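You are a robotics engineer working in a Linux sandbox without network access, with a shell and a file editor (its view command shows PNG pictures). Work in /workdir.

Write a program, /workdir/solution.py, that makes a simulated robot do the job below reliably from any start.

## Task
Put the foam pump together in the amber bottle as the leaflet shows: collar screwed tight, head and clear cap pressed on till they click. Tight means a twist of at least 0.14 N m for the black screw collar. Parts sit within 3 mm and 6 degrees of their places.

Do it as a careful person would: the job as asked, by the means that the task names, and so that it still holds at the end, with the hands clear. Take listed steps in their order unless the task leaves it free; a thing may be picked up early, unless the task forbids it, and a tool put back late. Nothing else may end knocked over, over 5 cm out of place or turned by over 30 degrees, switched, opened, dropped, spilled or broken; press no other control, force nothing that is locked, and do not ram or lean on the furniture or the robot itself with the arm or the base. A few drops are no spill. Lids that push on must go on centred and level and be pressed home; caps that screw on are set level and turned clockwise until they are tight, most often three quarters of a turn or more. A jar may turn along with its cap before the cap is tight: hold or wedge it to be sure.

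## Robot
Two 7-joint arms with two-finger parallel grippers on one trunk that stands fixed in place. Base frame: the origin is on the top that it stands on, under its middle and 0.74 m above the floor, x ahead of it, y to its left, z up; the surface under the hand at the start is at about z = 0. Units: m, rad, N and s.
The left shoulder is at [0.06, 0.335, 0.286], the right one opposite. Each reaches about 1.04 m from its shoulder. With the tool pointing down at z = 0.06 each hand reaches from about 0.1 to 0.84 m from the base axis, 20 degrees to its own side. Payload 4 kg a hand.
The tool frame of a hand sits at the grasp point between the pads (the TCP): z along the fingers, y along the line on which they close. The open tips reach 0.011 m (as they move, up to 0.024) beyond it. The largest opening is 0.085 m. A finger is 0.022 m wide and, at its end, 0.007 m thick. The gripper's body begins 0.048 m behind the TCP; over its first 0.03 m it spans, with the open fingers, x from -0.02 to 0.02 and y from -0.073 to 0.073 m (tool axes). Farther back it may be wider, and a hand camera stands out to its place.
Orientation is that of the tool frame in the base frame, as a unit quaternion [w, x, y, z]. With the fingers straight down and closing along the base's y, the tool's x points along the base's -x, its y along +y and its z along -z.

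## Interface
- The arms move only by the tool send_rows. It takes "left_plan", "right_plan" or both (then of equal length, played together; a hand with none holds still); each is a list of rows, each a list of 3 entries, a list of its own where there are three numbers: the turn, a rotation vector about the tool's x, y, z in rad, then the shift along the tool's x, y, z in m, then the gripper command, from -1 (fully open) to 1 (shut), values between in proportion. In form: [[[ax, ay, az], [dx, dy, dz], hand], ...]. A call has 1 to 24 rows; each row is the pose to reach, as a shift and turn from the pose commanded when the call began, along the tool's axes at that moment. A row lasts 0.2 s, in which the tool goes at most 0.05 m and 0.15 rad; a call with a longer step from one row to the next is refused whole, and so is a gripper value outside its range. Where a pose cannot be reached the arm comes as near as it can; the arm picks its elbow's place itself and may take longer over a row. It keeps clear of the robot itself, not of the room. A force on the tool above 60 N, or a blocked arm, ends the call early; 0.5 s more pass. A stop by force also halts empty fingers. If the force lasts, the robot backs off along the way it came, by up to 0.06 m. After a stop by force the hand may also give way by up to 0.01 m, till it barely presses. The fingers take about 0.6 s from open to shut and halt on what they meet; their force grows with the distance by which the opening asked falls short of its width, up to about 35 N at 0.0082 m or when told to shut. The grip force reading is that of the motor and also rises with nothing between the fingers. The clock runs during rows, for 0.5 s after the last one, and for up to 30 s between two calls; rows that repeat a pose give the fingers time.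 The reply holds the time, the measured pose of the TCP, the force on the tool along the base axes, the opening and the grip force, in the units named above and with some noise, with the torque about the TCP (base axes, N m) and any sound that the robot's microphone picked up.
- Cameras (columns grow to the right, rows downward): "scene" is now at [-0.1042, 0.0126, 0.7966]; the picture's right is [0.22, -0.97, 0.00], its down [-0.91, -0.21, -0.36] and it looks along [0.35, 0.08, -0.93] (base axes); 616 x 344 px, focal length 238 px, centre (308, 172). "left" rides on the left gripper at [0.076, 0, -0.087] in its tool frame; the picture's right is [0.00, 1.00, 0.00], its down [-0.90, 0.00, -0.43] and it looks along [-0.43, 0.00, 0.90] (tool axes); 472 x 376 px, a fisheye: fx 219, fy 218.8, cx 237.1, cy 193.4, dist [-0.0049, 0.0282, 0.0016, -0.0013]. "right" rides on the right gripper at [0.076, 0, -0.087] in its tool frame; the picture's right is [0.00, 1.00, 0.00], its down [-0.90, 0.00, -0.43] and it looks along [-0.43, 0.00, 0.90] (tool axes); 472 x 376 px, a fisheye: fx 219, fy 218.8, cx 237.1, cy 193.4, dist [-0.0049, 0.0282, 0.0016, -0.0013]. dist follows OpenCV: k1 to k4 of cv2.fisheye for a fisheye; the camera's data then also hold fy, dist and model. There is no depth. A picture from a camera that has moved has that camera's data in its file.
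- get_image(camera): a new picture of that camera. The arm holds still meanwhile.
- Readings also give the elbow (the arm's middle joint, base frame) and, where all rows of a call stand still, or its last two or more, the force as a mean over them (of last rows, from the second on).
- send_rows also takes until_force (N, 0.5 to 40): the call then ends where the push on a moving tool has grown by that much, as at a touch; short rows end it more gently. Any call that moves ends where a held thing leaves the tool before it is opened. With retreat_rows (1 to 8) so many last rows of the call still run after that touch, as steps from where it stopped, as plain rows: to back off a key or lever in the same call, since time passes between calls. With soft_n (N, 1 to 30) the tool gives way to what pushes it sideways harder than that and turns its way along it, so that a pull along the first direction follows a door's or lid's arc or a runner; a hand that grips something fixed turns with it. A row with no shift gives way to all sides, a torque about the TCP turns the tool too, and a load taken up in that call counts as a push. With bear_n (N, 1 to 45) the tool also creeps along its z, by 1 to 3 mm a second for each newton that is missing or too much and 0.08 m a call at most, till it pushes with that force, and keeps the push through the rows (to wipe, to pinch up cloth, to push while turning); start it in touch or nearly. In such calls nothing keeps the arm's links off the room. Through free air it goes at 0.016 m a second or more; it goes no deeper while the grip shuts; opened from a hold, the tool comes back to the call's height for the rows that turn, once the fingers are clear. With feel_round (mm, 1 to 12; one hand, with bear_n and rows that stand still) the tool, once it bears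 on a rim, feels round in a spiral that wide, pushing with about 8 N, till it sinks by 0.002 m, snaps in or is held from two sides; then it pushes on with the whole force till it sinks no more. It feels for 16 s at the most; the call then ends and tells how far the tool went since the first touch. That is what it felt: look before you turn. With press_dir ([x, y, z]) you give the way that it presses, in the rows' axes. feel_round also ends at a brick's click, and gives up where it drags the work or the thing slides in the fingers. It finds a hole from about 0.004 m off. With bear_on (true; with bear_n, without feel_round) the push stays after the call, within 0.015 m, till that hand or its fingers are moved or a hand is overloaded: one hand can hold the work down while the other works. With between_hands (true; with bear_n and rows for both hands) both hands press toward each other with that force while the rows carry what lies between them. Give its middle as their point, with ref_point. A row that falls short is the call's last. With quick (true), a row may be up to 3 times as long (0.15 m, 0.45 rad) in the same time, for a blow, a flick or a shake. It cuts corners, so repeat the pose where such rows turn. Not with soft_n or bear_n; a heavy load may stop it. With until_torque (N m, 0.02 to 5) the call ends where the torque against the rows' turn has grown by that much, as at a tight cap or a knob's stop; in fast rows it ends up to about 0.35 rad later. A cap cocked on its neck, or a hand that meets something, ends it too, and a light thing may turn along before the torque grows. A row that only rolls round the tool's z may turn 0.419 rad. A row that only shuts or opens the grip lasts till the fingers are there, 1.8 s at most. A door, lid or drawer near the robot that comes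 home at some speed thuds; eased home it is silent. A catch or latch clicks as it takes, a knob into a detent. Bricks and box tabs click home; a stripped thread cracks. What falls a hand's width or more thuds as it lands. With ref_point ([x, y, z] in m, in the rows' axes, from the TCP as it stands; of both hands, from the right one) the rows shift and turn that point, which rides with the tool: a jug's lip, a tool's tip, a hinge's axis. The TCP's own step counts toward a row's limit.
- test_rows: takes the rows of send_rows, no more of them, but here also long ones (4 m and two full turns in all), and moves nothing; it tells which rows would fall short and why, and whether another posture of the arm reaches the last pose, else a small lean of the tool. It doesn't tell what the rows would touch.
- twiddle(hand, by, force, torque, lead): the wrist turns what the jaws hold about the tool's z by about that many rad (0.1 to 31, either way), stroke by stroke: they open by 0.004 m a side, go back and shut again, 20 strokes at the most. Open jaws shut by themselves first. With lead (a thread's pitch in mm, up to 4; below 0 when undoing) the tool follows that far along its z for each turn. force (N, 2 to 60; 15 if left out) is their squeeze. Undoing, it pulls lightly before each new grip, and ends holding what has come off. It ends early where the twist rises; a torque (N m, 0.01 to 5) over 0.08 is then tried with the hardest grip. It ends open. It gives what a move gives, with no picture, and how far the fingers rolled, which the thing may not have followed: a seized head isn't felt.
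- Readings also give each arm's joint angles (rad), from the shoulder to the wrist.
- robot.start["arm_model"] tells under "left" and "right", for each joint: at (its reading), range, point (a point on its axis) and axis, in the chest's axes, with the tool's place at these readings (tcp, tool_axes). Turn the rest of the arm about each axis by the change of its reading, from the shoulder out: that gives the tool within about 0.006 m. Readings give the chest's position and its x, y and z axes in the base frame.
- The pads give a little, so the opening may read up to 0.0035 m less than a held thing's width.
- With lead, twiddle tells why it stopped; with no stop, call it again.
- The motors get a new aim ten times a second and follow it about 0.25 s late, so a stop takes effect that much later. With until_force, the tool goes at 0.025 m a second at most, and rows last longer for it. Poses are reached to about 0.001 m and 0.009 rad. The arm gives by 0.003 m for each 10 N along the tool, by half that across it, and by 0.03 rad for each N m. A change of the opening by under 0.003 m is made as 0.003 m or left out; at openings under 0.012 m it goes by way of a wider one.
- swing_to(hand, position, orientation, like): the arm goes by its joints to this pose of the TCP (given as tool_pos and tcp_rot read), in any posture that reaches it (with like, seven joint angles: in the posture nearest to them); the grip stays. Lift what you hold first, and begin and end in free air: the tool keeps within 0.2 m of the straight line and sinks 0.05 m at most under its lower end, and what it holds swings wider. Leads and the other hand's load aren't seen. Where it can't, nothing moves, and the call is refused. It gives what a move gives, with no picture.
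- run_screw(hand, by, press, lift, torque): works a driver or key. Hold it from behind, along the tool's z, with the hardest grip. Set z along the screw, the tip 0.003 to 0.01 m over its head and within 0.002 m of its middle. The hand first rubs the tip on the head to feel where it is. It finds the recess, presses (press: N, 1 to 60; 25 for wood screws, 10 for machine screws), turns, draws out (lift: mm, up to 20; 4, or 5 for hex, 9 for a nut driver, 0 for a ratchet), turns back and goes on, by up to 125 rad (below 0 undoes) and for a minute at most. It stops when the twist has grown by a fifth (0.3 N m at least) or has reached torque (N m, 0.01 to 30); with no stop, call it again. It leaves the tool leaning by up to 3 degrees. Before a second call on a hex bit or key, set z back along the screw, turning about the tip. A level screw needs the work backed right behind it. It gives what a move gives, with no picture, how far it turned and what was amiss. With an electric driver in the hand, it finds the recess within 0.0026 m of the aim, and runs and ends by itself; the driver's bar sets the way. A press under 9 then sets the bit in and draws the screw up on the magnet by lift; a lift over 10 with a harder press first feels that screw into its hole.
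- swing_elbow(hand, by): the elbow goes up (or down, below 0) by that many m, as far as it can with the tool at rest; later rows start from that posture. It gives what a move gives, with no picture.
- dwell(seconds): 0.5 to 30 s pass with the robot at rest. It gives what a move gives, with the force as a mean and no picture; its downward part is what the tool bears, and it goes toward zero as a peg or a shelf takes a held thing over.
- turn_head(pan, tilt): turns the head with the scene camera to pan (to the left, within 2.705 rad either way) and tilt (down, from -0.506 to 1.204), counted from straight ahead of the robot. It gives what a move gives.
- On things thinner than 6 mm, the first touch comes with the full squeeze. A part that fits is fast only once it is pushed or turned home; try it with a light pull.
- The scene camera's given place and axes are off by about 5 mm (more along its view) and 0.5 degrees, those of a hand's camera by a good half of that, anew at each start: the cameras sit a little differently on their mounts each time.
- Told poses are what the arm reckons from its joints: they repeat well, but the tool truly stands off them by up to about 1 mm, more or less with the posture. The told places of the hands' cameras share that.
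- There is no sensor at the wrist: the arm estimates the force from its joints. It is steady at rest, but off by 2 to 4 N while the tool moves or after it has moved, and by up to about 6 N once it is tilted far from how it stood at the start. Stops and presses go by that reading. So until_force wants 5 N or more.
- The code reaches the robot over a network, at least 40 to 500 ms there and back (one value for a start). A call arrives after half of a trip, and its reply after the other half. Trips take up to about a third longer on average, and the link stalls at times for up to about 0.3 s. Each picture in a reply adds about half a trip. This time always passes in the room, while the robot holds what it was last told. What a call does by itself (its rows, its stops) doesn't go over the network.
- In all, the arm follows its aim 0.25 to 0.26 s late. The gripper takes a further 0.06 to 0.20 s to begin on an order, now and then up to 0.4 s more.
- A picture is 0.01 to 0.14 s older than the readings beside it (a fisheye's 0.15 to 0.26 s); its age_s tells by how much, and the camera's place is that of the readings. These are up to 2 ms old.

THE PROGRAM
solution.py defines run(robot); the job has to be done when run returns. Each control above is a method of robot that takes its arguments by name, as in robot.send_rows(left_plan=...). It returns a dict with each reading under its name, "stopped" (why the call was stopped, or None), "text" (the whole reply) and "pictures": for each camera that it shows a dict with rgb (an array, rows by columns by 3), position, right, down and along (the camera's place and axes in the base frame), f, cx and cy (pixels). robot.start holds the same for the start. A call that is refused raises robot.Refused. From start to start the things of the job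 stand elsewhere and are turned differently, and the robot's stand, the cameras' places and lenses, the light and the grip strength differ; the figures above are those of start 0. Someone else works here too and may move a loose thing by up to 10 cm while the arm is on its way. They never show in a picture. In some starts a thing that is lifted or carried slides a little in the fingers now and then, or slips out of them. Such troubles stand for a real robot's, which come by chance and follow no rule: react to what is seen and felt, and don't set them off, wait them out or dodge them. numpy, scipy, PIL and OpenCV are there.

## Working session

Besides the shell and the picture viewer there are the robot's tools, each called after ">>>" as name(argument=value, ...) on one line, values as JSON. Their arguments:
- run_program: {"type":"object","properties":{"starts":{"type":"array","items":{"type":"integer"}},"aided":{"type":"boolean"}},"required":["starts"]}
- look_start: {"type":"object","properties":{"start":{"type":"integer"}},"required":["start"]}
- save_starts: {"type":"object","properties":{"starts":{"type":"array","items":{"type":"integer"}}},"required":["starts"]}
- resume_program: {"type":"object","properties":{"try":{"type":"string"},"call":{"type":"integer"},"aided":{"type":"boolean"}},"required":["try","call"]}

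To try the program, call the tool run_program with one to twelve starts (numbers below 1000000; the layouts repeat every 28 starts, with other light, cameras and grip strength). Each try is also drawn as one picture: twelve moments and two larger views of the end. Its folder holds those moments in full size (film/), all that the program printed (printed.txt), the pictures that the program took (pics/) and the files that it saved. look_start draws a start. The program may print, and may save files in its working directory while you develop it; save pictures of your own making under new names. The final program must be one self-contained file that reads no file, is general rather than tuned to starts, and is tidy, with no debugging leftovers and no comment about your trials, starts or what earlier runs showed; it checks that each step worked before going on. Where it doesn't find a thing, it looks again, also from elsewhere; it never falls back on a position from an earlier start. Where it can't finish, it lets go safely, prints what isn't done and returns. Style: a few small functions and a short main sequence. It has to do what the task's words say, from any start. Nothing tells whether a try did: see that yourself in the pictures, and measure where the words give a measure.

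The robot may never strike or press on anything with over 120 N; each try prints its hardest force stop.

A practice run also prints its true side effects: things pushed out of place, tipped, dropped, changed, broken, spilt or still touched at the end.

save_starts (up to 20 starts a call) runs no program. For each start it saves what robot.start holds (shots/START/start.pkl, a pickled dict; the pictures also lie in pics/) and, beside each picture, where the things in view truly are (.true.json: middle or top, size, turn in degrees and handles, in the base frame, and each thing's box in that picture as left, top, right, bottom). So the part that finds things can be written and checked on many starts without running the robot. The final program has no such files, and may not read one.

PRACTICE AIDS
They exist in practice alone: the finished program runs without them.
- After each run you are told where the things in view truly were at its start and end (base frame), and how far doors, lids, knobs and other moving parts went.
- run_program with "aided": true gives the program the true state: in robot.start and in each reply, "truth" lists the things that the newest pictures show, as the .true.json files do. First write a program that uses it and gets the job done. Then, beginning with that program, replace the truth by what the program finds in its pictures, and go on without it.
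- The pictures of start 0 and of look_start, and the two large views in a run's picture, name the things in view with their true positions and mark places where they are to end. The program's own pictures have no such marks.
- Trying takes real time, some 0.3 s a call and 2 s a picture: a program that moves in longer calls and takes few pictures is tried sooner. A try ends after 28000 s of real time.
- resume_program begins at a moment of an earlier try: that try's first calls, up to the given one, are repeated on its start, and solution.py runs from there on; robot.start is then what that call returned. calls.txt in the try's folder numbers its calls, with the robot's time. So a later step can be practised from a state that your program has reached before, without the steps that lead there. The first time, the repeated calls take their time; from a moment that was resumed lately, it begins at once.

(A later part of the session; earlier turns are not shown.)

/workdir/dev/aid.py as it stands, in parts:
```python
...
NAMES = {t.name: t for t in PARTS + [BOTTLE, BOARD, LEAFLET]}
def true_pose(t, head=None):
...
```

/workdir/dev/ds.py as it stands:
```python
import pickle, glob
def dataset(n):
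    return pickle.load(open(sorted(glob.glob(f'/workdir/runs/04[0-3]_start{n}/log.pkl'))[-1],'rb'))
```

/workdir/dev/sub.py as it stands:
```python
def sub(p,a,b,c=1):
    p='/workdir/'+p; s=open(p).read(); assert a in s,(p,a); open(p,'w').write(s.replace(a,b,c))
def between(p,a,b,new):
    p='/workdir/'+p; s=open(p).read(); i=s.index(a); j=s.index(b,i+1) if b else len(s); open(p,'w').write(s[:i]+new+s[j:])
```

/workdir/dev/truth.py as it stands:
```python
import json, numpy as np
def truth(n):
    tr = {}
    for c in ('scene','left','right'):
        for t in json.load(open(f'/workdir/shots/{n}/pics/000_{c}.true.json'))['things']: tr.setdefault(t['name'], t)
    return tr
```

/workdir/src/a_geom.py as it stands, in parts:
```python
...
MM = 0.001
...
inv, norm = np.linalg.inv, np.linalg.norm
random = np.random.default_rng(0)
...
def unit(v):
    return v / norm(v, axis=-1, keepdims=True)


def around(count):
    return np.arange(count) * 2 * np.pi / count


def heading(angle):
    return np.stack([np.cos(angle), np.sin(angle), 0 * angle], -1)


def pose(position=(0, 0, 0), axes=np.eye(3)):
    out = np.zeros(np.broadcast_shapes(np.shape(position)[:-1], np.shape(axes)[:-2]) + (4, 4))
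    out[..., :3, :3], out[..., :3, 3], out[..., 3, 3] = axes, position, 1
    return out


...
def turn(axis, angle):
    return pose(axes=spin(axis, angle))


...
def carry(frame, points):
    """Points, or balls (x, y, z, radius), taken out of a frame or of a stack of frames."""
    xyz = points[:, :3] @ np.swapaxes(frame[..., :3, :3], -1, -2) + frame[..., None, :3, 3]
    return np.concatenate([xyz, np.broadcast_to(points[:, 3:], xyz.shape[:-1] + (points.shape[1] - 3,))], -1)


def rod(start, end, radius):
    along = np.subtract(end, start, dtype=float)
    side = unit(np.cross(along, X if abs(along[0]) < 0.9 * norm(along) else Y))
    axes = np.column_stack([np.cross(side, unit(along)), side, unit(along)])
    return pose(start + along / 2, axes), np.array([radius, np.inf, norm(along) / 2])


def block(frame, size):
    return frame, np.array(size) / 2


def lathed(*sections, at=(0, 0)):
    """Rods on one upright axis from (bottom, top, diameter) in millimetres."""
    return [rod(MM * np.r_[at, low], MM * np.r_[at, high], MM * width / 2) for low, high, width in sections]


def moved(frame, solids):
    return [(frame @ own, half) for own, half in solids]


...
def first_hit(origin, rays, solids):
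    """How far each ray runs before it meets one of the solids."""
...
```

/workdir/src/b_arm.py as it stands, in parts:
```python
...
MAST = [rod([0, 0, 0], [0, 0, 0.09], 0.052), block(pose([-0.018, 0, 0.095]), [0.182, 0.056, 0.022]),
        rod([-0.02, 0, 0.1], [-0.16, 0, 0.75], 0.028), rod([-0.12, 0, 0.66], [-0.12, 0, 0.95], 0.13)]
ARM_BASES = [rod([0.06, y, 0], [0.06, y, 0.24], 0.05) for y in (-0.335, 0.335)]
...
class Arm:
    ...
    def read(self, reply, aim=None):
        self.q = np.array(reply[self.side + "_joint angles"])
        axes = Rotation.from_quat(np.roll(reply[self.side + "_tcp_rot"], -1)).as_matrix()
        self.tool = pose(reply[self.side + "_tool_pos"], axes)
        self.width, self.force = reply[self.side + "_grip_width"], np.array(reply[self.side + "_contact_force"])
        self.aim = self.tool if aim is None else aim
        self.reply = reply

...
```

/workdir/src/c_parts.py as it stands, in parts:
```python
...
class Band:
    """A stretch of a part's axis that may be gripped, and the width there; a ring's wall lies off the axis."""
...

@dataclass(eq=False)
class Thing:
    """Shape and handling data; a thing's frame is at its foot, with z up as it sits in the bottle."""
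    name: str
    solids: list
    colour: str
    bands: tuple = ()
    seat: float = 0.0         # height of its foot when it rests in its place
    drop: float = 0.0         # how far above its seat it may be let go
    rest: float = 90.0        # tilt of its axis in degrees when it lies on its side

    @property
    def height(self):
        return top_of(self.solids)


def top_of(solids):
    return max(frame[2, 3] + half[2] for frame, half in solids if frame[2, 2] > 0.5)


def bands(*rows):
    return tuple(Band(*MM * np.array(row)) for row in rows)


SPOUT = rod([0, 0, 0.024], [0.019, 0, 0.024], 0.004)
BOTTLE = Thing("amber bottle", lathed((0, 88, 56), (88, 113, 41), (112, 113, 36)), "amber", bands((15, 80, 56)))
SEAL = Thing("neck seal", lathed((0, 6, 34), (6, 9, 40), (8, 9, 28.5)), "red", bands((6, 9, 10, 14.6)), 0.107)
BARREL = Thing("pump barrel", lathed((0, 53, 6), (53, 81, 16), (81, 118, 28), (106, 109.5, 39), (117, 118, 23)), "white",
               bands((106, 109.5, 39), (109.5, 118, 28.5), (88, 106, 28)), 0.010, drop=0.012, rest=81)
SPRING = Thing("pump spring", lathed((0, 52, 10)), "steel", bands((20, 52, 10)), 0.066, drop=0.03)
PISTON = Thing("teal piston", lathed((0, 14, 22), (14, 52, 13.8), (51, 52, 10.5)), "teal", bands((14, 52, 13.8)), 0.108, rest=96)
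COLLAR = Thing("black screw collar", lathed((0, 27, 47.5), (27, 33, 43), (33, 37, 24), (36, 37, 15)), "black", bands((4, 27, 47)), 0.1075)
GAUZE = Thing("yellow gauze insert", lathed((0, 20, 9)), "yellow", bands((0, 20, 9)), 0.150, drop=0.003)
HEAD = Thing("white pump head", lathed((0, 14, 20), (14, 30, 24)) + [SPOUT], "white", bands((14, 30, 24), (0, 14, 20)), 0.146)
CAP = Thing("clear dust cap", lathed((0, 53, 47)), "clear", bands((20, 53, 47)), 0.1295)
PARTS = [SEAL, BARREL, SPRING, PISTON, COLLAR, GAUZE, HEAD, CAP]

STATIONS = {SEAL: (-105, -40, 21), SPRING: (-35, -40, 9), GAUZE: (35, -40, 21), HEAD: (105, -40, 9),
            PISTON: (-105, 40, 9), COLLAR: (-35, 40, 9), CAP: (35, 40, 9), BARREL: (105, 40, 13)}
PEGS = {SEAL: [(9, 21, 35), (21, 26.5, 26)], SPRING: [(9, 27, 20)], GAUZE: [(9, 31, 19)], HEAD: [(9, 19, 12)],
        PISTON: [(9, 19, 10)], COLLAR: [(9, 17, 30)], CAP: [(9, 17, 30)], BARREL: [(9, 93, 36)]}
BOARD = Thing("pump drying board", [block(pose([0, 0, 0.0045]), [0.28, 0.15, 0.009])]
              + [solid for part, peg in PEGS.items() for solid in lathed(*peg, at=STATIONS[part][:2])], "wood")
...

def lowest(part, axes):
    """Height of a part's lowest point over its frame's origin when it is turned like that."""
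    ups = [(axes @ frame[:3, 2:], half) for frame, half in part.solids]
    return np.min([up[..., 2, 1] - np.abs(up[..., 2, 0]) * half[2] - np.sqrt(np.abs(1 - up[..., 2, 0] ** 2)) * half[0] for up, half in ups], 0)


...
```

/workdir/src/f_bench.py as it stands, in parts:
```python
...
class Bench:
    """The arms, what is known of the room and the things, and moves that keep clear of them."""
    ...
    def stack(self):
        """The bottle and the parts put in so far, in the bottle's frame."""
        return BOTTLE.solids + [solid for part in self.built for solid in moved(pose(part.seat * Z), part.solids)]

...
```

View /tmp/m.png

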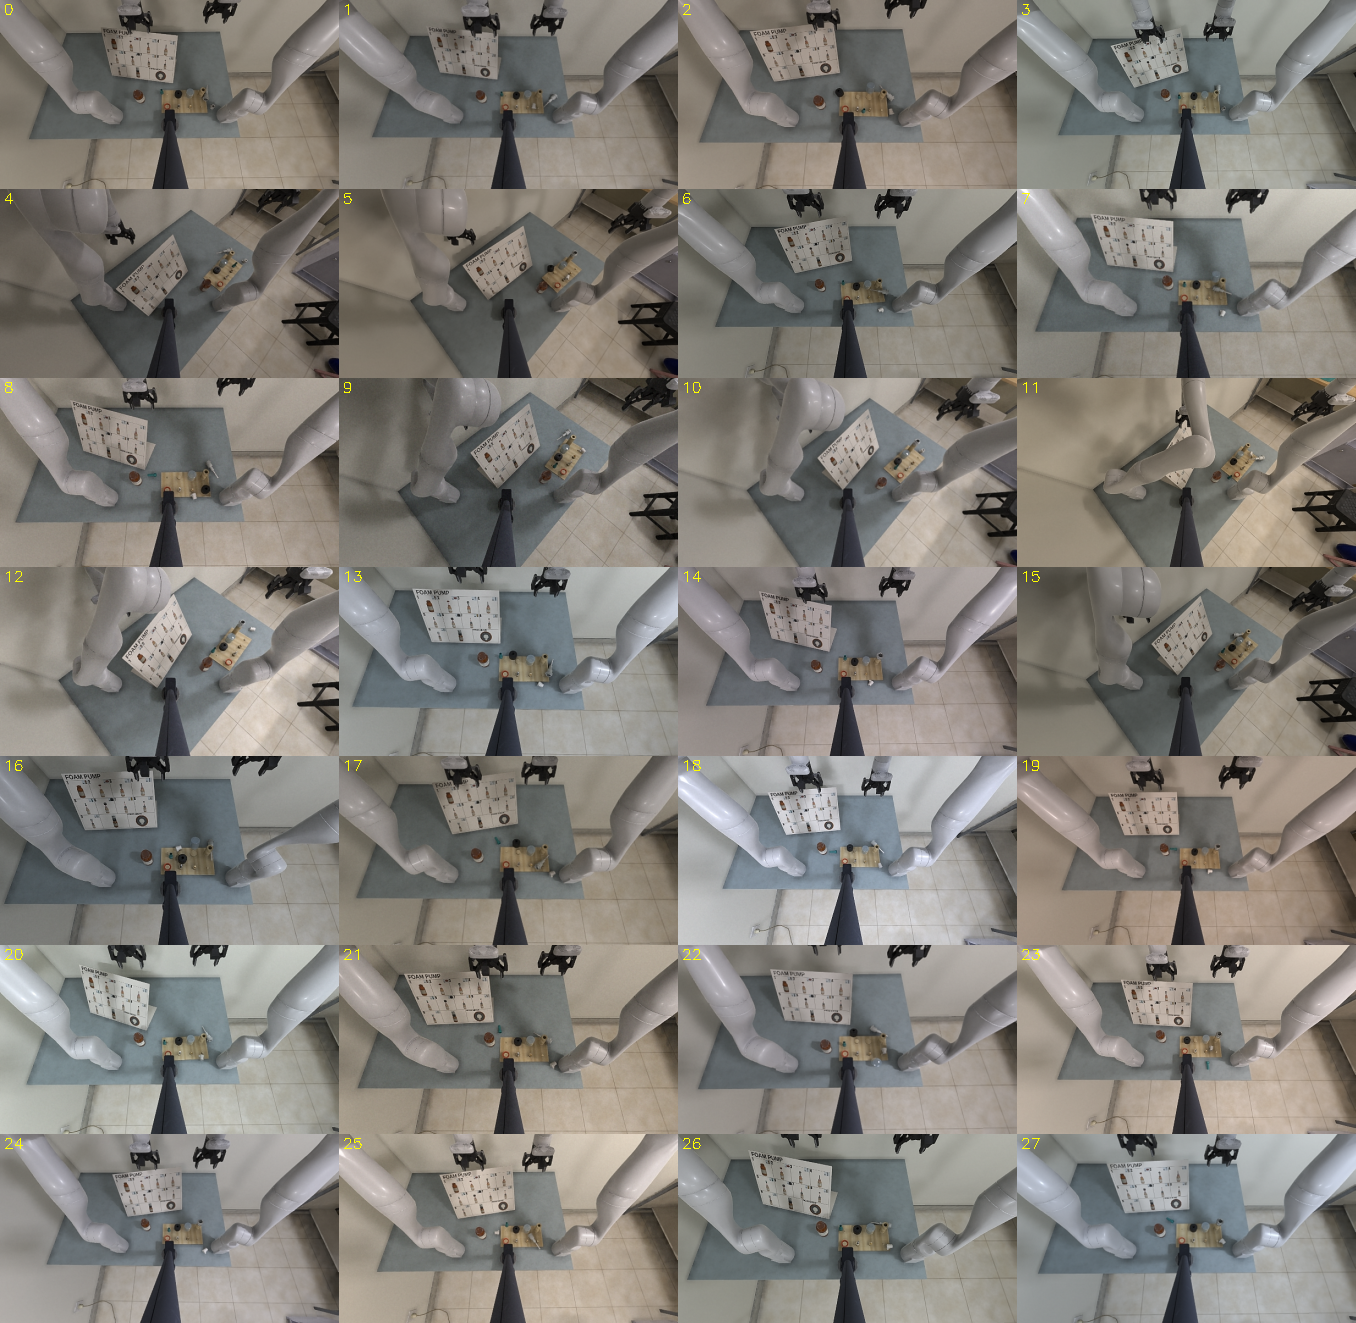

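```bash
cd /workdir && cat > src/d_vision.py <<'EOF'


# ---------------------------------------------------------------- seeing

def blurred(image, sigma):
    return cv2.GaussianBlur(np.float32(image), (0, 0), sigma) if sigma else np.float32(image)


class View:
    """One picture with its camera, its colours as against the table's, its edges and how far the robot lets it see."""

    def __init__(self, picture, balls):
        axes = Rotation.from_matrix(np.column_stack([picture[key] for key in ("right", "down", "along")])).as_matrix()
        self.frame, self.lens = pose(picture["position"], axes), picture.get("dist")
        self.focal, self.centre = np.array([picture["f"], picture.get("fy", picture["f"])]), np.array([picture["cx"], picture["cy"]])
        self.tone = np.log(np.float32(picture["rgb"]) + 12)
        height, width = self.tone.shape[:2]
        flat = (np.stack(np.meshgrid(np.arange(0, width, 2), np.arange(0, height, 2)), -1) + 0.51 - self.centre) / self.focal
        angles = np.linspace(0, 1.5, 300)
        angle = np.interp(norm(flat, axis=-1), self.bent(angles), angles)[..., None]
        self.grid, self.rays = angle.shape[:2], np.dstack([unit(flat) * np.sin(angle), np.cos(angle)]).reshape(-1, 3)
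        self.free = np.where(angle.ravel() < 1.02, 9.0, 0)
        for ball in carry(inv(self.frame), balls):
            along = self.rays @ ball[:3]
            hit = (along > 0) & (along ** 2 > ball[:3] @ ball[:3] - ball[3] ** 2 > 0)
            self.free[hit] = np.minimum(self.free[hit], along[hit] - ball[3] / 2)

    def bent(self, angle):
        return np.tan(np.minimum(angle, 1.5)) if self.lens is None else angle * np.polyval([*self.lens[::-1], 1], angle * angle)

    def pixels(self, points):
        """Where points, given in the camera's frame, fall in the picture."""
        across = np.hypot(points[..., 0], points[..., 1]) + 1e-9
        return np.float32(points[..., :2] * (self.bent(np.arctan2(across, points[..., 2])) / across)[..., None] * self.focal + self.centre)

    def depth(self, solids):
        """How far each ray runs free, at half the picture's size."""
        depth = self.free.copy()
        for frame, half in moved(inv(self.frame), solids):
            middle, size = frame[:3, 3], norm(np.where(np.isinf(half), 0, half))
            near = self.rays @ middle > np.sqrt(middle @ middle - size ** 2) if norm(middle) > size else depth > 0
            depth[near] = np.minimum(depth[near], first_hit(np.zeros(3), self.rays[near], [(frame, half)]))
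        return np.float32(depth.reshape(self.grid))
EOF
sed -i 's/(along \*\* 2 > ball\[:3\] @ ball\[:3\] - ball\[3\] \*\* 2 > 0)/(along ** 2 > ball[:3] @ ball[:3] - ball[3] ** 2) \& (norm(ball[:3]) > ball[3])/' src/d_vision.py
cat > dev/vis.py <<'EOF'
import sys, pickle, time, json, glob
sys.path.insert(0,'/workdir/dev')
from ds import dataset
from truth import truth as start_truth
exec(''.join(open(f).read() for f in sorted(glob.glob('/workdir/src/[a-f]_*.py')))+open('/workdir/dev/aid.py').read())
np.set_printoptions(precision=3,suppress=True,linewidth=170)
class R: pass
class Case:
    def __init__(s,n):
        s.n=n; s.d=dataset(n); s.log=s.d['log']; r=R(); r.start=s.d['start']; s.bench=Bench(r); s.arms=s.bench.arms
        if n in (5,19): s.log=s.log[:19 if n==5 else 20]
        s.truth={}
        for e in s.log:
            for t in e['truth']:
                if t['centre'][2]<.5 and t['name'] in NAMES: s.truth.setdefault(NAMES[t['name']],t)
        s.true={k:true_pose(t) for k,t in s.truth.items()}
        if BOARD not in s.true:
            p=s.true[SEAL]; s.true[BOARD]=pose((p@[0.105,0.04,0,1])[:3]*[1,1,0],p[:3,:3])
        B=abs(s.true[BOARD][1,0])<.9; s.table=block(turn(Z, np.pi / 4) @ pose([0.126, -0.211, 0]) if B else pose([0.336, 0.2, 0]), [0.8, 1.22, 1])
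    def pose_arms(s,i):
        e=s.log[i]
        for a,q,t,w in zip(s.arms,e['q'],e['tool'],e['width']): a.q,a.tool,a.width=q,t,w
    def balls(s,i):
        s.pose_arms(i); return np.vstack([a.balls() for a in s.arms])
    def tagged(s,*tags): return [i for i,e in enumerate(s.log) if e['tag'] in tags]
EOF
cat > dev/t.py <<'EOF'
exec(open('/workdir/dev/vis.py').read())
S={}
for n in range(28):
    c=Case(n)
    for i,e in enumerate(c.log):
        if i%3!=2: continue
        v=View(e['pic'],c.balls(i))
        sol={k:moved(p,k.solids if c.truth.get(k,{'tilt':0})['tilt']<3 else [rod([0,0,k.height/2-.004],[0,0,k.height/2+.004],.006)]) for k,p in c.true.items()}
        D={k:v.depth(s) for k,s in sol.items()}; D['robot']=v.depth(MAST[:3]+ARM_BASES); D['table']=v.depth([(c.table[0]@pose([0,0,-.5]),c.table[1])])
        keys=list(D); A=np.array([D[k] for k in keys]); who=A.argmin(0); free=v.free.reshape(v.grid); ok=A.min(0)<free-1e-4
        tone=cv2.resize(v.tone,v.grid[::-1],interpolation=cv2.INTER_AREA)
        M={k:cv2.erode(np.uint8((who==j)&ok),np.ones((2,2)))>0 for j,k in enumerate(keys)}
        ref=np.median(tone[M['table']],0)
        M['else']=(A.min(0)>8)&(free>8)
        for k,m in M.items():
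            t=tone[m]-ref
            if len(t)>3: S.setdefault((getattr(k,'name',k),e['cam']=='scene'),[]).append(t[random.integers(len(t),size=40)])
pickle.dump(S,open('/tmp/col.pkl','wb'))
for k in sorted(S):
    t=np.vstack(S[k]); f=np.c_[t[:,0]-t[:,1],t[:,2]-t[:,1],t.mean(1)]
    print('%-20s %d'%k,*[np.percentile(f[:,j],[10,25,50,75,90]).round(2) for j in range(3)])
EOF
time python3 dev/t.py
```

```text
amber bottle         0 [0.08 0.15 0.39 0.48 0.52] [-0.49 -0.37 -0.24 -0.08 -0.04] [-0.91 -0.82 -0.68 -0.45  0.04]
amber bottle         1 [0.08 0.12 0.31 0.39 0.47] [-0.36 -0.23 -0.16 -0.07 -0.05] [-0.69 -0.6  -0.49 -0.11  0.26]
black screw collar   0 [0.04 0.06 0.07 0.1  0.14] [-0.17 -0.08 -0.02  0.    0.02] [-1.47 -1.24 -1.03 -0.82 -0.53]
black screw collar   1 [0.05 0.07 0.1  0.15 0.17] [-0.23 -0.18 -0.05 -0.01  0.01] [-1.28 -1.09 -0.97 -0.67 -0.11]
clear dust cap       0 [-0.02 -0.01  0.02  0.05  0.1 ] [-0.14 -0.09 -0.02  0.01  0.03] [-0.25 -0.14 -0.04  0.03  0.09]
clear dust cap       1 [0.   0.02 0.04 0.1  0.14] [-0.2  -0.13 -0.05 -0.01  0.01] [-0.12 -0.03  0.03  0.08  0.13]
else                 0 [0.07 0.08 0.1  0.11 0.15] [-0.15 -0.1  -0.08 -0.06 -0.03] [-1.06 -0.41  0.15  0.3   0.37]
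else                 1 [0.08 0.08 0.09 0.1  0.11] [-0.1  -0.08 -0.07 -0.06 -0.06] [-0.01  0.18  0.29  0.37  0.44]
leaflet              0 [0.07 0.08 0.09 0.1  0.11] [-0.08 -0.06 -0.05 -0.04 -0.03] [-0.95 -0.27  0.19  0.34  0.41]
leaflet              1 [0.08 0.09 0.09 0.1  0.11] [-0.07 -0.06 -0.05 -0.04 -0.03] [0.02 0.26 0.37 0.44 0.49]
neck seal            0 [0.15 0.16 0.43 0.75 0.83] [-0.4  -0.33 -0.25 -0.2  -0.18] [-0.98 -0.61 -0.27  0.08  0.19]
neck seal            1 [0.16 0.18 0.28 0.47 0.57] [-0.35 -0.27 -0.21 -0.18 -0.13] [-0.76 -0.34 -0.03  0.19  0.27]
pump barrel          0 [0.05 0.05 0.06 0.07 0.08] [-0.09 -0.07 -0.05 -0.03 -0.02] [-0.42 -0.19  0.02  0.18  0.3 ]
pump barrel          1 [0.02 0.04 0.06 0.07 0.1 ] [-0.12 -0.06 -0.04 -0.02 -0.  ] [-0.68 -0.25 -0.04  0.08  0.21]
pump drying board    0 [0.14 0.15 0.16 0.17 0.19] [-0.29 -0.26 -0.24 -0.21 -0.19] [-0.4  -0.18  0.    0.13  0.21]
pump drying board    1 [0.13 0.15 0.17 0.18 0.19] [-0.28 -0.26 -0.24 -0.21 -0.17] [-0.23 -0.1   0.04  0.18  0.26]
pump spring          0 [0.05 0.09 0.11 0.13 0.15] [-0.19 -0.15 -0.09 -0.05 -0.02] [-0.44 -0.24 -0.06  0.08  0.18]
robot                0 [0.03 0.05 0.07 0.08 0.09] [-0.07 -0.05 -0.03 -0.    0.08] [-1.12 -0.64 -0.26 -0.09  0.08]
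robot                1 [0.01 0.03 0.05 0.08 0.1 ] [-0.08 -0.04  0.01  0.08  0.11] [-0.88 -0.73 -0.13  0.3   0.4 ]
table                0 [-0.01 -0.    0.    0.01  0.02] [-0.03 -0.01 -0.    0.01  0.01] [-0.3  -0.13 -0.    0.08  0.15]
table                1 [-0.01 -0.01 -0.    0.01  0.02] [-0.02 -0.01 -0.    0.01  0.01] [-0.2  -0.09 -0.01  0.09  0.19]
teal piston          0 [-0.64 -0.58 -0.47 -0.3  -0.06] [-0.11 -0.05 -0.02 -0.01  0.  ] [-1.02 -0.79 -0.58 -0.38 -0.22]
teal piston          1 [-0.44 -0.34 -0.19  0.06  0.14] [-0.21 -0.16 -0.09 -0.04 -0.03] [-0.63 -0.41 -0.27 -0.06  0.08]
white pump head      0 [0.07 0.08 0.08 0.09 0.1 ] [-0.1  -0.07 -0.05 -0.04 -0.03] [-0.3  -0.04  0.18  0.34  0.45]
yellow gauze insert  0 [0.12 0.15 0.19 0.28 0.33] [-0.97 -0.67 -0.34 -0.21 -0.13] [-0.66 -0.4  -0.07  0.14  0.25]
real	0m8.421s
user	0m8.356s
sys	0m0.200s
```

```bash
cd /workdir && cat > /tmp/e.py <<'EOF'
import sys; sys.path.insert(0,'/workdir/dev')
from sub import *
between('src/c_parts.py','@dataclass(eq=False)','def lowest','''@dataclass(eq=False)
class Thing:
    """Shape and handling data; a thing's frame is at its foot, with z up as it sits in the bottle."""
    name: str
    colour: str
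    solids: list
    holes: list = ()          # mouths of its bores, which show as edges
    bands: tuple = ()
    seat: float = 0.0         # height of its foot when it rests in its place
    drop: float = 0.0         # how far above its seat it may be let go
    rest: float = 90.0        # tilt of its axis in degrees when it lies on its side

    @property
    def height(self):
        return top_of(self.solids)


def top_of(solids):
    return max(frame[2, 3] + half[2] for frame, half in solids if frame[2, 2] > 0.5)


def bands(*rows):
    return tuple(Band(*MM * np.array(row)) for row in rows)


def mouths(*rows, at=(0, 0)):
    return lathed(*[(height - 0.01, height + 0.01, width) for height, width in rows], at=at)


SPOUT = block(pose([0.0095, 0, 0.024]), [0.019, 0.009, 0.007])
BOTTLE = Thing("amber bottle", "amber", lathed((0, 88, 56), (98, 113, 41)), mouths((113, 36)), bands((15, 80, 56)))
SEAL = Thing("neck seal", "red", lathed((0, 6, 34), (6, 9, 40)), mouths((9, 28.5)), bands((6, 9, 10, 14.6)), 0.107)
BARREL = Thing("pump barrel", "white", lathed((0, 53, 6), (53, 81, 16), (81, 118, 28), (106, 109.5, 39)), mouths((118, 23)),
               bands((106, 109.5, 39), (109.5, 118, 28.5), (88, 106, 28)), 0.010, drop=0.012, rest=81)
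SPRING = Thing("pump spring", "white", lathed((0, 52, 10)), [], bands((20, 52, 10)), 0.066, drop=0.03)
PISTON = Thing("teal piston", "teal", lathed((0, 14, 22), (14, 52, 13.8)), mouths((52, 10.5)), bands((14, 52, 13.8)), 0.108, rest=96)
COLLAR = Thing("black screw collar", "black", lathed((0, 27, 47.5), (27, 33, 43), (33, 37, 24)), mouths((37, 15)), bands((4, 27, 47)), 0.1075)
GAUZE = Thing("yellow gauze insert", "yellow", lathed((0, 20, 9)), [], bands((0, 20, 9)), 0.150, drop=0.003)
HEAD = Thing("white pump head", "white", lathed((0, 14, 20), (14, 30, 24)) + [SPOUT], mouths((0, 15.5)), bands((14, 30, 24), (0, 14, 20)), 0.146)
CAP = Thing("clear dust cap", "clear", lathed((0, 53, 47)), [], bands((20, 53, 47)), 0.1295)
PARTS = [SEAL, BARREL, SPRING, PISTON, COLLAR, GAUZE, HEAD, CAP]

STATIONS = {SEAL: (-105, -40, 21), SPRING: (-35, -40, 9), GAUZE: (35, -40, 21), HEAD: (105, -40, 9),
            PISTON: (-105, 40, 9), COLLAR: (-35, 40, 9), CAP: (35, 40, 9), BARREL: (105, 40, 13)}
PEGS = {SEAL: [(9, 21, 35), (21, 26.5, 26)], SPRING: [(9, 27, 20)], GAUZE: [(9, 31, 19)], HEAD: [(9, 19, 12)],
        PISTON: [(9, 19, 10)], COLLAR: [(9, 17, 30)], CAP: [(9, 17, 30)], BARREL: [(9, 93, 36)]}
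BOARD = Thing("pump drying board", "wood", [block(pose([0, 0, 0.0045]), [0.28, 0.15, 0.009])]
              + [solid for part, peg in PEGS.items() for solid in lathed(*peg, at=STATIONS[part][:2])])
CARD = pose([0, -0.0965, 0]) @ turn(X, np.radians(-27))
LEAFLET = Thing("leaflet", "paper", [block(CARD @ pose([0, 0.001, 0.1485]), [0.42, 0.002, 0.297])])
EASEL = LEAFLET.solids + [block(pose([0, 0.03, 0.06]), [0.42, 0.13, 0.12]), block(pose([0, 0.04, 0.1]), [0.42, 0.075, 0.2])]
TOP = Thing("table", "table", [block(pose([0, 0, -0.001]), [0.8, 1.22, 0.002])])
PADS = Thing("finger pads", "black", [block(pose([0, y, -0.0078]), [0.022, 0.007, 0.0375]) for y in (-0.046, 0.046)])

# Ranges of red over green, blue over green and brightness, as logarithms and counted from the table's.
COLOURS = {"table": [(-0.02, 0.02), (-0.03, 0.03), (-0.6, 0.4)], "wood": [(0.13, 0.21), (-0.35, -0.17), (-0.6, 0.35)],
           "paper": [(0.06, 0.13), (-0.1, -0.03), (0.05, 0.7)], "white": [(0.055, 0.1), (-0.08, -0.02), (-0.3, 0.7)],
           "amber": [(0.27, 0.6), (-0.6, -0.05), (-1.2, -0.2)], "red": [(0.5, 1.2), (-0.5, -0.1), (-0.8, 0.4)],
           "teal": [(-1.0, -0.15), (-0.2, 0.1), (-1.3, 0.2)], "black": [(-0.05, 0.2), (-0.2, 0.1), (-3, -0.7)],
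           "yellow": [(0.15, 0.45), (-1.5, -0.5), (-0.8, 0.4)]}


''')
between('src/d_vision.py','def blurred',None,'''BLURS = (3.0, 1.2, 0.0)


def blurred(image, sigma):
    return cv2.GaussianBlur(np.float32(image), (0, 0), sigma) if sigma else np.float32(image)


def sample(image, pixels):
    return cv2.remap(image, pixels, None, cv2.INTER_LINEAR)


def edge_maps(tone):
    """Edges as (cos, sin) of twice their direction, strong and faint ones alike, at each of the blurs."""
    smooth = blurred(tone, 0.7)
    dx, dy = cv2.Scharr(smooth, -1, 1, 0), cv2.Scharr(smooth, -1, 0, 1)
    power = (dx * dx + dy * dy).sum(2)
    scale = cv2.dilate(power, np.ones((5, 5))) + 5 * np.median(power[power > 0])
    edges = np.dstack([(dx * dx - dy * dy).sum(2), 2 * (dx * dy).sum(2)]) / scale[..., None]
    return {blur: blurred(edges, blur) * np.float32(np.hypot(1, blur)) for blur in BLURS}


class View:
    """One picture with its camera, its colours as against the table's, its edges and how far the robot lets it see."""

    def __init__(self, picture, balls, error=np.eye(4)):
        axes = Rotation.from_matrix(np.column_stack([picture[key] for key in ("right", "down", "along")])).as_matrix()
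        self.frame, self.lens = pose(picture["position"], axes) @ error, picture.get("dist")
        self.focal, self.centre = np.array([picture["f"], picture.get("fy", picture["f"])]), np.array([picture["cx"], picture["cy"]])
        tone = np.log(np.float32(picture["rgb"]) + 12)
        self.edges = edge_maps(tone)
        flat = (np.dstack(np.meshgrid(np.arange(0, tone.shape[1], 2), np.arange(0, tone.shape[0], 2))) + 0.01 - self.centre) / self.focal
        angles = np.linspace(0, 1.5, 300)
        angle = np.interp(norm(flat, axis=-1, keepdims=True), self.bent(angles), angles)
        self.rays = np.dstack([unit(flat) * np.sin(angle), np.cos(angle)])
        self.free = np.where(angle[..., 0] < 1.02, np.float32(9), 0)
        for ball in carry(inv(self.frame), balls):
            along, square = self.rays @ ball[:3], ball[:3] @ ball[:3] - ball[3] ** 2
            hit = along > np.sqrt(square) if square > 0 else along > 9
            self.free[hit] = np.minimum(self.free[hit], along[hit] - ball[3] / 2)
        red, green, blue = cv2.split(blurred(tone, 0.7))
        hues = np.dstack([red - green, blue - green, (red + green + blue) / 3])
        ground = np.stack(np.meshgrid(np.arange(0, 0.5, 0.01), np.arange(-0.5, 0.5, 0.01), [0]), -1).reshape(-1, 3)
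        ground = ground[self.sees(ground, self.free)]
        tints = sample(blurred(hues, 2), self.pixels(ground)[None])[0] if len(ground) else hues[0]
        self.hues = hues - np.median(tints[np.argsort(tints[:, 0] - tints[:, 1] - 0.05 * tints[:, 2])[:1 + len(tints) // 3]], 0)

    @property
    def eye(self):
        return self.frame[:3, 3]

    def bent(self, angle):
        return np.tan(np.minimum(angle, 1.5)) if self.lens is None else angle * np.polyval([*self.lens[::-1], 1], angle * angle)

    def pixels(self, points, frame=np.eye(4)):
        """Where the points of a frame, or of a stack of frames, fall in the picture."""
        local = carry(inv(self.frame) @ frame, points)
        across = np.hypot(local[..., 0], local[..., 1]) + 1e-9
        return np.float32(local[..., :2] * (self.bent(np.arctan2(across, local[..., 2])) / across)[..., None] * self.focal + self.centre)

    def depth(self, solids):
        """How far each ray runs free, at half the picture's size."""
        depth = self.free.copy()
        for frame, half in moved(inv(self.frame), solids):
            middle, size = frame[:3, 3], norm(np.where(np.isinf(half), 0, half))
            near = self.rays @ middle > np.sqrt(middle @ middle - size ** 2) if norm(middle) > size else depth > 0
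            depth[near] = np.minimum(depth[near], first_hit(np.zeros(3), self.rays[near], [(frame, half)]))
        return depth

    def sees(self, points, depth):
        column, row = np.int32(np.clip(self.pixels(points) / 2 + 1.5, 0, np.add(depth.shape[::-1], 1))).T
        return np.pad(depth, 1)[row, column] > norm(points - self.eye, axis=1) - 0.008

    def share(self, colour):
        """How much each pixel looks like a colour, from 0 to 1."""
        if colour not in COLOURS:
            return np.full(self.hues.shape[:2], 0.4, np.float32)
        low, high = np.float32(COLOURS[colour]).T
        return np.exp(-np.square((self.hues - np.clip(self.hues, low, high)) / np.float32([0.02, 0.04, 0.15])).sum(2))


def edges_of(frame, half, eye, step):
    """Points along the rims and flanks of a rod or the edges of a block: place, tangent times length, inward direction."""
    spaced = [np.linspace(-1, 1, 2 * int(min(size, 1) / step) + 5)[1::2, None] for size in 2 * half]
    if np.isinf(half[1]):
        radial, local = heading(around(int(6.3 * half[0] / step) + 8)), (eye - frame[:3, 3]) @ frame[:3, :3]
        lines = [(half[0] * radial + end * half[2] * Z, 2 * np.pi * half[0] * np.cross(Z, radial)) for end in (-1, 1)]
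        swing = np.arccos(min(1, half[0] / norm(local[:2])))
        lines += [(half[0] * heading(np.arctan2(local[1], local[0]) + side * swing) + spaced[2] * half[2] * Z, 2 * half[2] * Z) for side in (-1, 1)]
    else:
        lines = [(np.roll([0, *corner], k) * half + spaced[k] * np.roll(X, k) * half, 2 * np.roll(X, k) * half)
                 for k in range(3) for corner in itertools.product((-1, 1), repeat=2)]
    points, tangents = np.vstack([line for line, _ in lines]), np.vstack([0 * line + way / len(line) for line, way in lines])
    return carry(frame, points), tangents @ frame[:3, :3].T, -points @ frame[:3, :3].T


class Match:
    """Rates poses of one thing by how well its outline meets the edges and colours of one view."""

    def __init__(self, thing, view, others):
        self.thing, self.view, self.depth = thing, view, cv2.erode(view.depth(others), np.ones((3, 3)))
        share = view.share(thing.colour)
        self.shares = {blur: blurred(share, blur) for blur in BLURS}

    def outline(self, place, blur):
        """What is seen of the outline: points just inside and outside it, lengths in pixels, and where colour counts."""
        thing, eye = self.thing, carry(inv(place), self.view.eye[None])[0]
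        pixel = norm(eye) / self.view.focal[0]
        step = max((2 + 1.5 * blur) * pixel, max(half[np.isfinite(half)].max() for _, half in thing.solids) / 25)
        pieces = [edges_of(frame, half, eye, step) for frame, half in [*thing.solids, *thing.holes]]
        points, tangents, inward = map(np.vstack, zip(*pieces))
        solid = np.arange(len(points)) < sum(len(piece[0]) for piece in pieces[:len(thing.solids)])
        span = norm(points - eye, axis=1)
        rays = (points - eye) / span[:, None]
        seen = (first_hit(eye, rays, thing.solids) > span - 0.0015) & self.view.sees(carry(place, points), self.depth)
        normals = np.cross(tangents, rays) + 1e-12
        lengths = norm(normals, axis=1) / span * self.view.focal[0] * np.where(solid, 1, 0.5)
        normals = unit(normals) * (np.sign((normals * inward).sum(1)) * span * (1.5 + blur / 2) / self.view.focal[0])[:, None]
        return np.vstack([(points + normals)[seen], (points - normals)[seen]]), lengths[seen], solid[seen]

    def rate(self, outline, places, blur):
        points, lengths, solid = outline
        if not len(points):
            return np.zeros(len(places))
        inner, outer = np.split(self.view.pixels(points, places), 2, 1)
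        dx, dy = np.moveaxis(inner - outer, -1, 0)
        cos, sin = np.moveaxis(sample(self.view.edges[blur], (inner + outer) / 2), -1, 0)
        edge = np.clip((cos * (dx * dx - dy * dy) + 2 * sin * dx * dy) / (dx * dx + dy * dy + 1e-9), -0.3, 1)
        colour = sample(self.shares[blur], inner) - 0.5 * sample(self.shares[blur], outer) - 0.25
        return (edge - 0.15 + colour * solid) @ lengths


def climb(rate, spread, rounds=6, count=90):
    """The best-rated vector near zero, by drawing tries and narrowing in on the better ones; also what spread is left."""
    mean, shape = 0 * spread, np.diag(spread)
    for _ in range(rounds):
        draws = random.standard_normal((count // 2, len(shape))) @ shape
        draws = np.vstack([draws, -draws])
        best = draws[np.argsort(-rate(mean + draws))[:count // 9]]
        mean, shape = mean + best.mean(0), np.linalg.qr(np.vstack([0.45 * shape, 0.85 * best / np.sqrt(len(best))]), "r")
    return mean


def nudge(change, pivot=np.zeros(3)):
    """Rigid moves from shifts and turns about a point."""
    return pose(pivot + change[..., :3], Rotation.from_rotvec(change[..., 3:]).as_matrix()) @ pose(-pivot)
''')
EOF
python3 /tmp/e.py
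cat >> dev/vis.py <<'EOF'
    def view(s,i,error=np.eye(4),balls=True):
        b=s.balls(i); return View(s.log[i]['pic'],b if balls else b[:0],error)
def overlay(rgb,view,items,centre=None,half=60,scale=4,others=[]):
    rgb=np.asarray(rgb)
    if centre is None: x0,y0,w,h=0,0,rgb.shape[1],rgb.shape[0]
    else:
        u=view.pixels(np.array([centre]))[0]; x0,y0,w,h=int(u[0])-half,int(u[1])-half,2*half,2*half
    M=np.array([[scale,0,-x0*scale],[0,scale,-y0*scale]],float)
    im=cv2.warpAffine(np.ascontiguousarray(rgb[:,:,::-1]),M,(int(w*scale),int(h*scale)),flags=cv2.INTER_CUBIC)
    im=(255*(im/255.)**.8).astype(np.uint8)
    for k,(thing,place) in enumerate(items):
        m=Match(thing,view,others); pts,_,_=m.outline(place,0.)
        if not len(pts): continue
        a,b=np.split(view.pixels(pts,place),2); 
        for u in ((a+b)/2-[x0,y0])*scale: cv2.circle(im,(int(u[0]*16),int(u[1]*16)),12,[(0,255,0),(255,0,255),(0,255,255)][k%3],-1,cv2.LINE_AA,4)
    return im
def sheet(ims,cols,out='/tmp/m.png'):
    ims=ims+[0*ims[0]]*(-len(ims)%cols); cv2.imwrite(out,np.vstack([np.hstack(ims[k:k+cols]) for k in range(0,len(ims),cols)]))
def label(im,s): cv2.putText(im,s,(3,13),0,0.45,(0,255,255),1); return im
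EOF
cat > dev/t.py <<'EOF'
exec(open('/workdir/dev/vis.py').read())
ims=[]
for n,i in ((26,5),(19,6),(0,4)):
    c=Case(n); v=c.view(i,balls=False); T=c.log[i]['tool'][c.log[i]['cam']=='right']
    for y in (-1,1): ims.append(overlay(c.log[i]['pic']['rgb'],v,[(PADS,T)],(T@[0,y*.05,-.015,1])[:3],45,5))
sheet(ims[::2]+ims[1::2],3)
EOF
time python3 dev/t.py
```

```text
real	0m0.546s
user	0m0.680s
sys	0m0.064s
```

View /tmp/m.png

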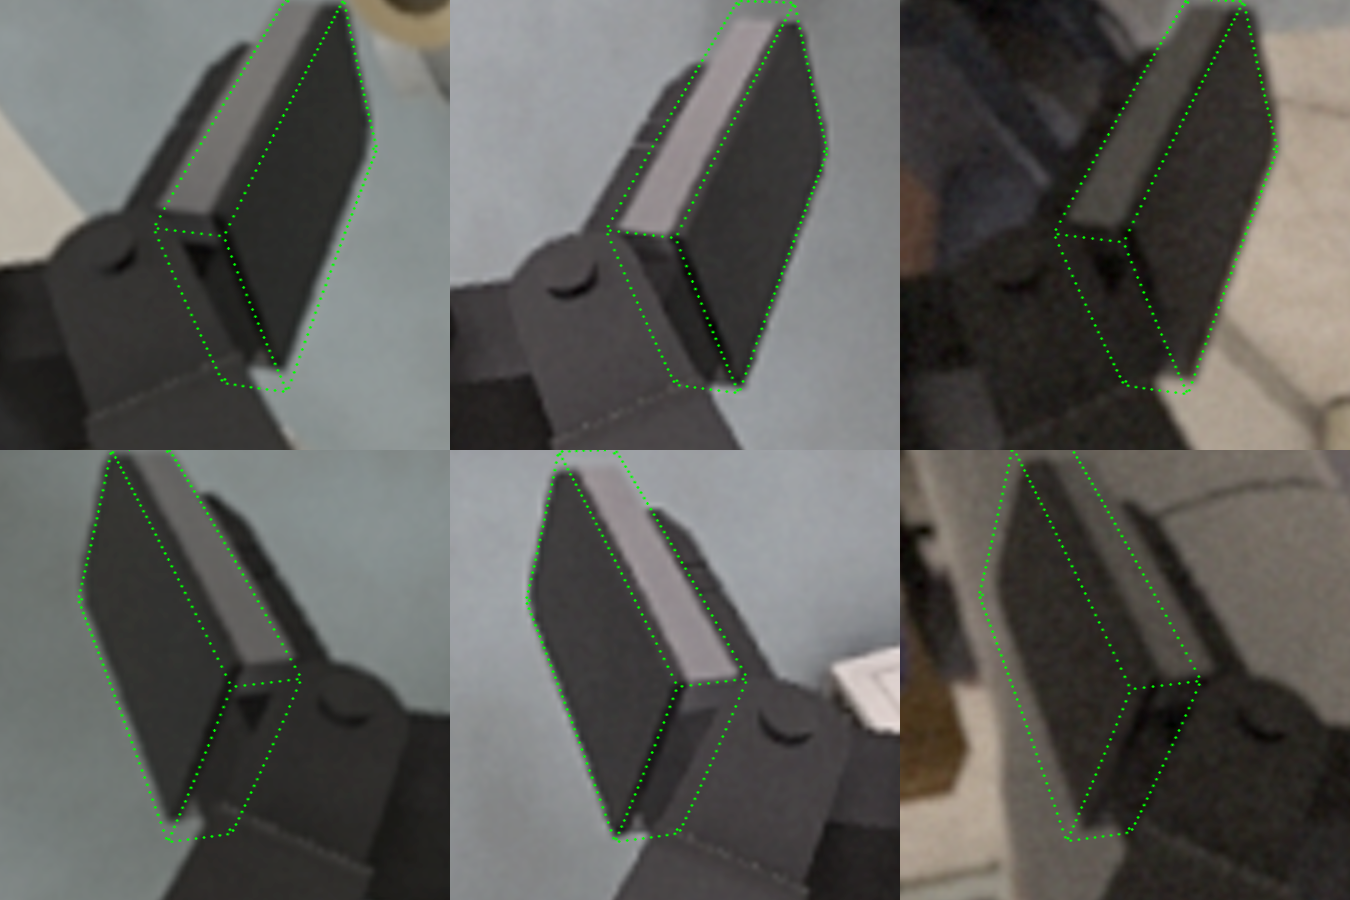

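```bash
cd /workdir && cat >> dev/vis.py <<'EOF'
def bundle(c,side,idx=None,things=None,verbose=False):
    idx=[i for i,e in enumerate(c.log) if e['cam']==side] if idx is None else idx
    if len(idx)>10: idx=idx[::len(idx)//10+1]+idx[1:4:2]
    views=[c.view(i) for i in idx]
    others=MAST+ARM_BASES+[s for k,p in c.true.items() if k not in (BOARD,LEAFLET) and c.truth[k]['tilt']<3 for s in moved(p,k.solids)]
    ms=[Match(BOARD,v,others) for v in views]
    place,err=c.true[BOARD],np.eye(4)
    for blur,k in ((3.,1),(1.2,.5),(0.,.2),(0.,.1)):
        rel=[v.frame@inv(err)@inv(v.frame) for v in views]
        outs=[m.outline(r@place,blur) for m,r in zip(ms,rel)]
        def split(x): return nudge(np.c_[x[:,:2],np.zeros((len(x),3)),x[:,2]],place[:3,3])@place, err@nudge(x[:,3:])
        def rate(x):
            P,E=split(x); return sum(m.rate(o,m.view.frame@inv(E)@inv(m.view.frame)@P,blur) for m,o in zip(ms,outs))
        x=climb(rate,k*np.array([.002,.002,.01,.002,.002,.002,.005,.005,.005]),10,120)
        q=rate(x[None])[0]/sum(o[1].sum() for o in outs)
        place,err=[a[0] for a in split(x[None])]
    return place,err,q,len(idx)
def vec(E): return np.r_[E[:3,3]*1000,np.degrees(Rotation.from_matrix(E[:3,:3]).as_rotvec())]
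EOF
cat > dev/t.py <<'EOF'
exec(open('/workdir/dev/vis.py').read())
ims=[]
for n in (26,22,13):
    c=Case(n); t0=time.time()
    for rep in range(2):
        P,E,q,k=bundle(c,'right'); print(n,k,vec(inv(c.true[BOARD])@P),vec(E),round(q,2),round(time.time()-t0,1))
    for i in [i for i in c.tagged('black screw collar','clear dust cap') if c.log[i]['cam']=='right'][1:3]:
        v=c.view(i,E); ims.append(overlay(c.log[i]['pic']['rgb'],v,[(BOARD,P)],P[:3,3],135,2.6))
sheet(ims[:4],2)
EOF
time python3 dev/t.py
```

```text
26 9 [ 0.085  0.444  0.     0.     0.    -0.106] [ 0.399  4.451 -2.127  0.518  0.07   0.05 ] 0.56 2.1
26 9 [ 0.26   0.494  0.     0.     0.    -0.099] [ 0.319  4.549 -2.019  0.528  0.065  0.026] 0.57 4.2
22 9 [-0.29  -0.357  0.     0.     0.    -0.039] [-0.134 -1.521  1.387 -0.263  0.189  0.042] 0.48 2.2
22 9 [-0.295 -0.365  0.     0.     0.    -0.045] [-0.156 -1.663  1.4   -0.293  0.192  0.044] 0.48 4.3Traceback (most recent call last):
  File "/workdir/dev/t.py", line 6, in <module>
    P,E,q,k=bundle(c,'right'); print(n,k,vec(inv(c.true[BOARD])@P),vec(E),round(q,2),round(time.time()-t0,1))
            ~~~~~~^^^^^^^^^^^
  File "<string>", line 59, in bundle
TypeError: 'int' object is not subscriptable

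real	0m9.056s
user	0m8.781s
sys	0m0.492s
```

View /tmp/m.png

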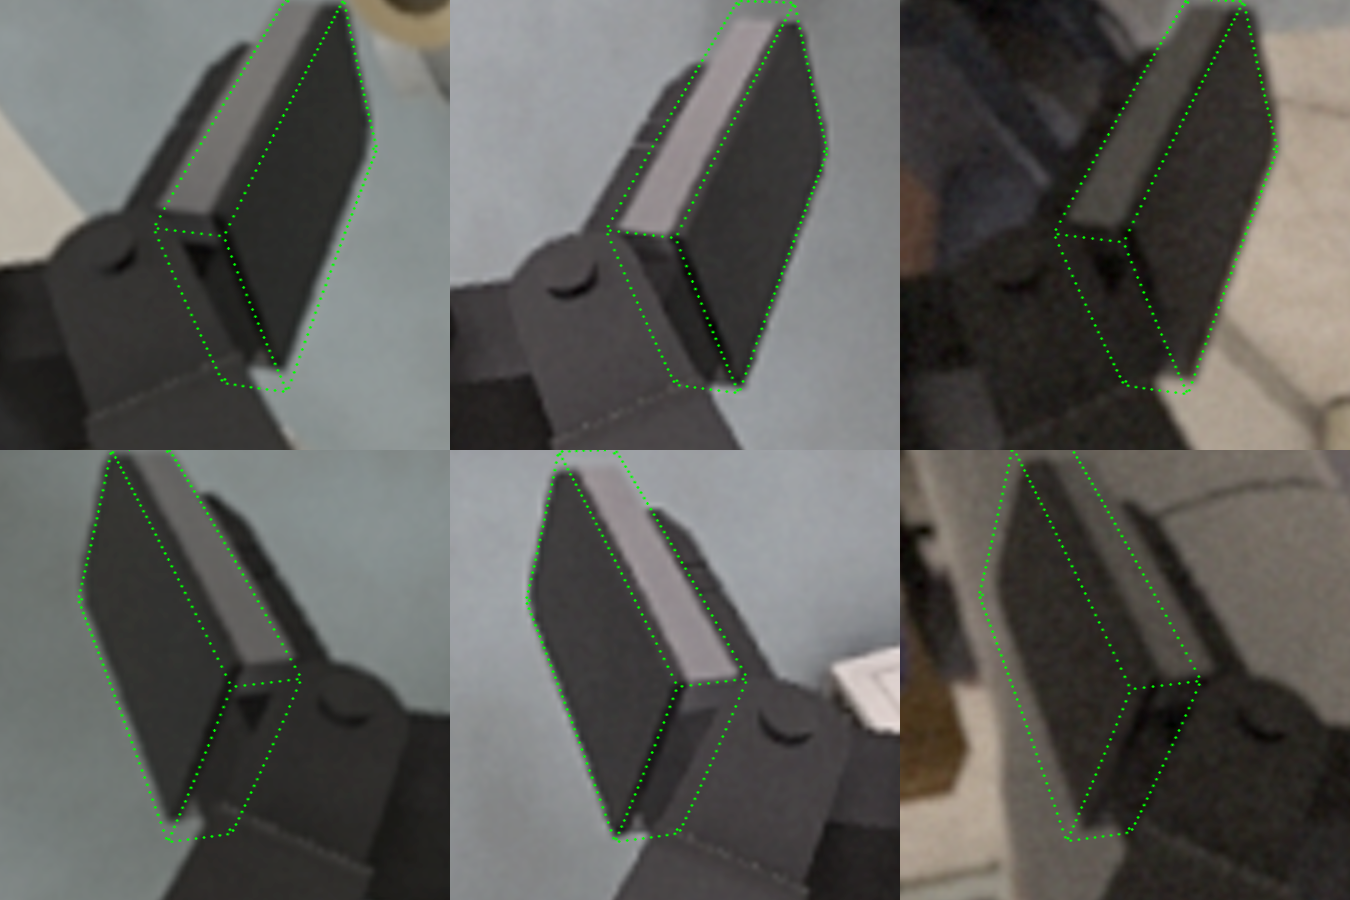

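```bash
cd /workdir && cat >> dev/vis.py <<'EOF'
def main_side(c): return max(('left','right'),key=lambda s:sum(e['cam']==s for e in c.log))
EOF
cat > dev/t.py <<'EOF'
exec(open('/workdir/dev/vis.py').read())
ims=[]
for n in (22,25):
    c=Case(n); s=main_side(c)
    P,E,q,k=bundle(c,s); print(n,k,vec(inv(c.true[BOARD])@P),vec(E),round(q,2))
    for i in [i for i in c.tagged('black screw collar','clear dust cap','pump spring') if c.log[i]['cam']==s][0:5:4]:
        v=c.view(i,E); ims.append(overlay(c.log[i]['pic']['rgb'],v,[(BOARD,P)],P[:3,3],135,2.6))
sheet(ims[:4],2)
EOF
time python3 dev/t.py
```

```text
22 8 [ 0.465  0.174  0.     0.     0.    -0.028] [ 0.944 -0.766 -5.578 -0.434 -0.075  0.036] 0.57
25 11 [ 0.11   0.413  0.     0.     0.    -0.161] [-4.04  -2.139 -7.839 -0.315  0.378  0.094] 0.62
real	0m4.549s
user	0m4.365s
sys	0m0.384s
```

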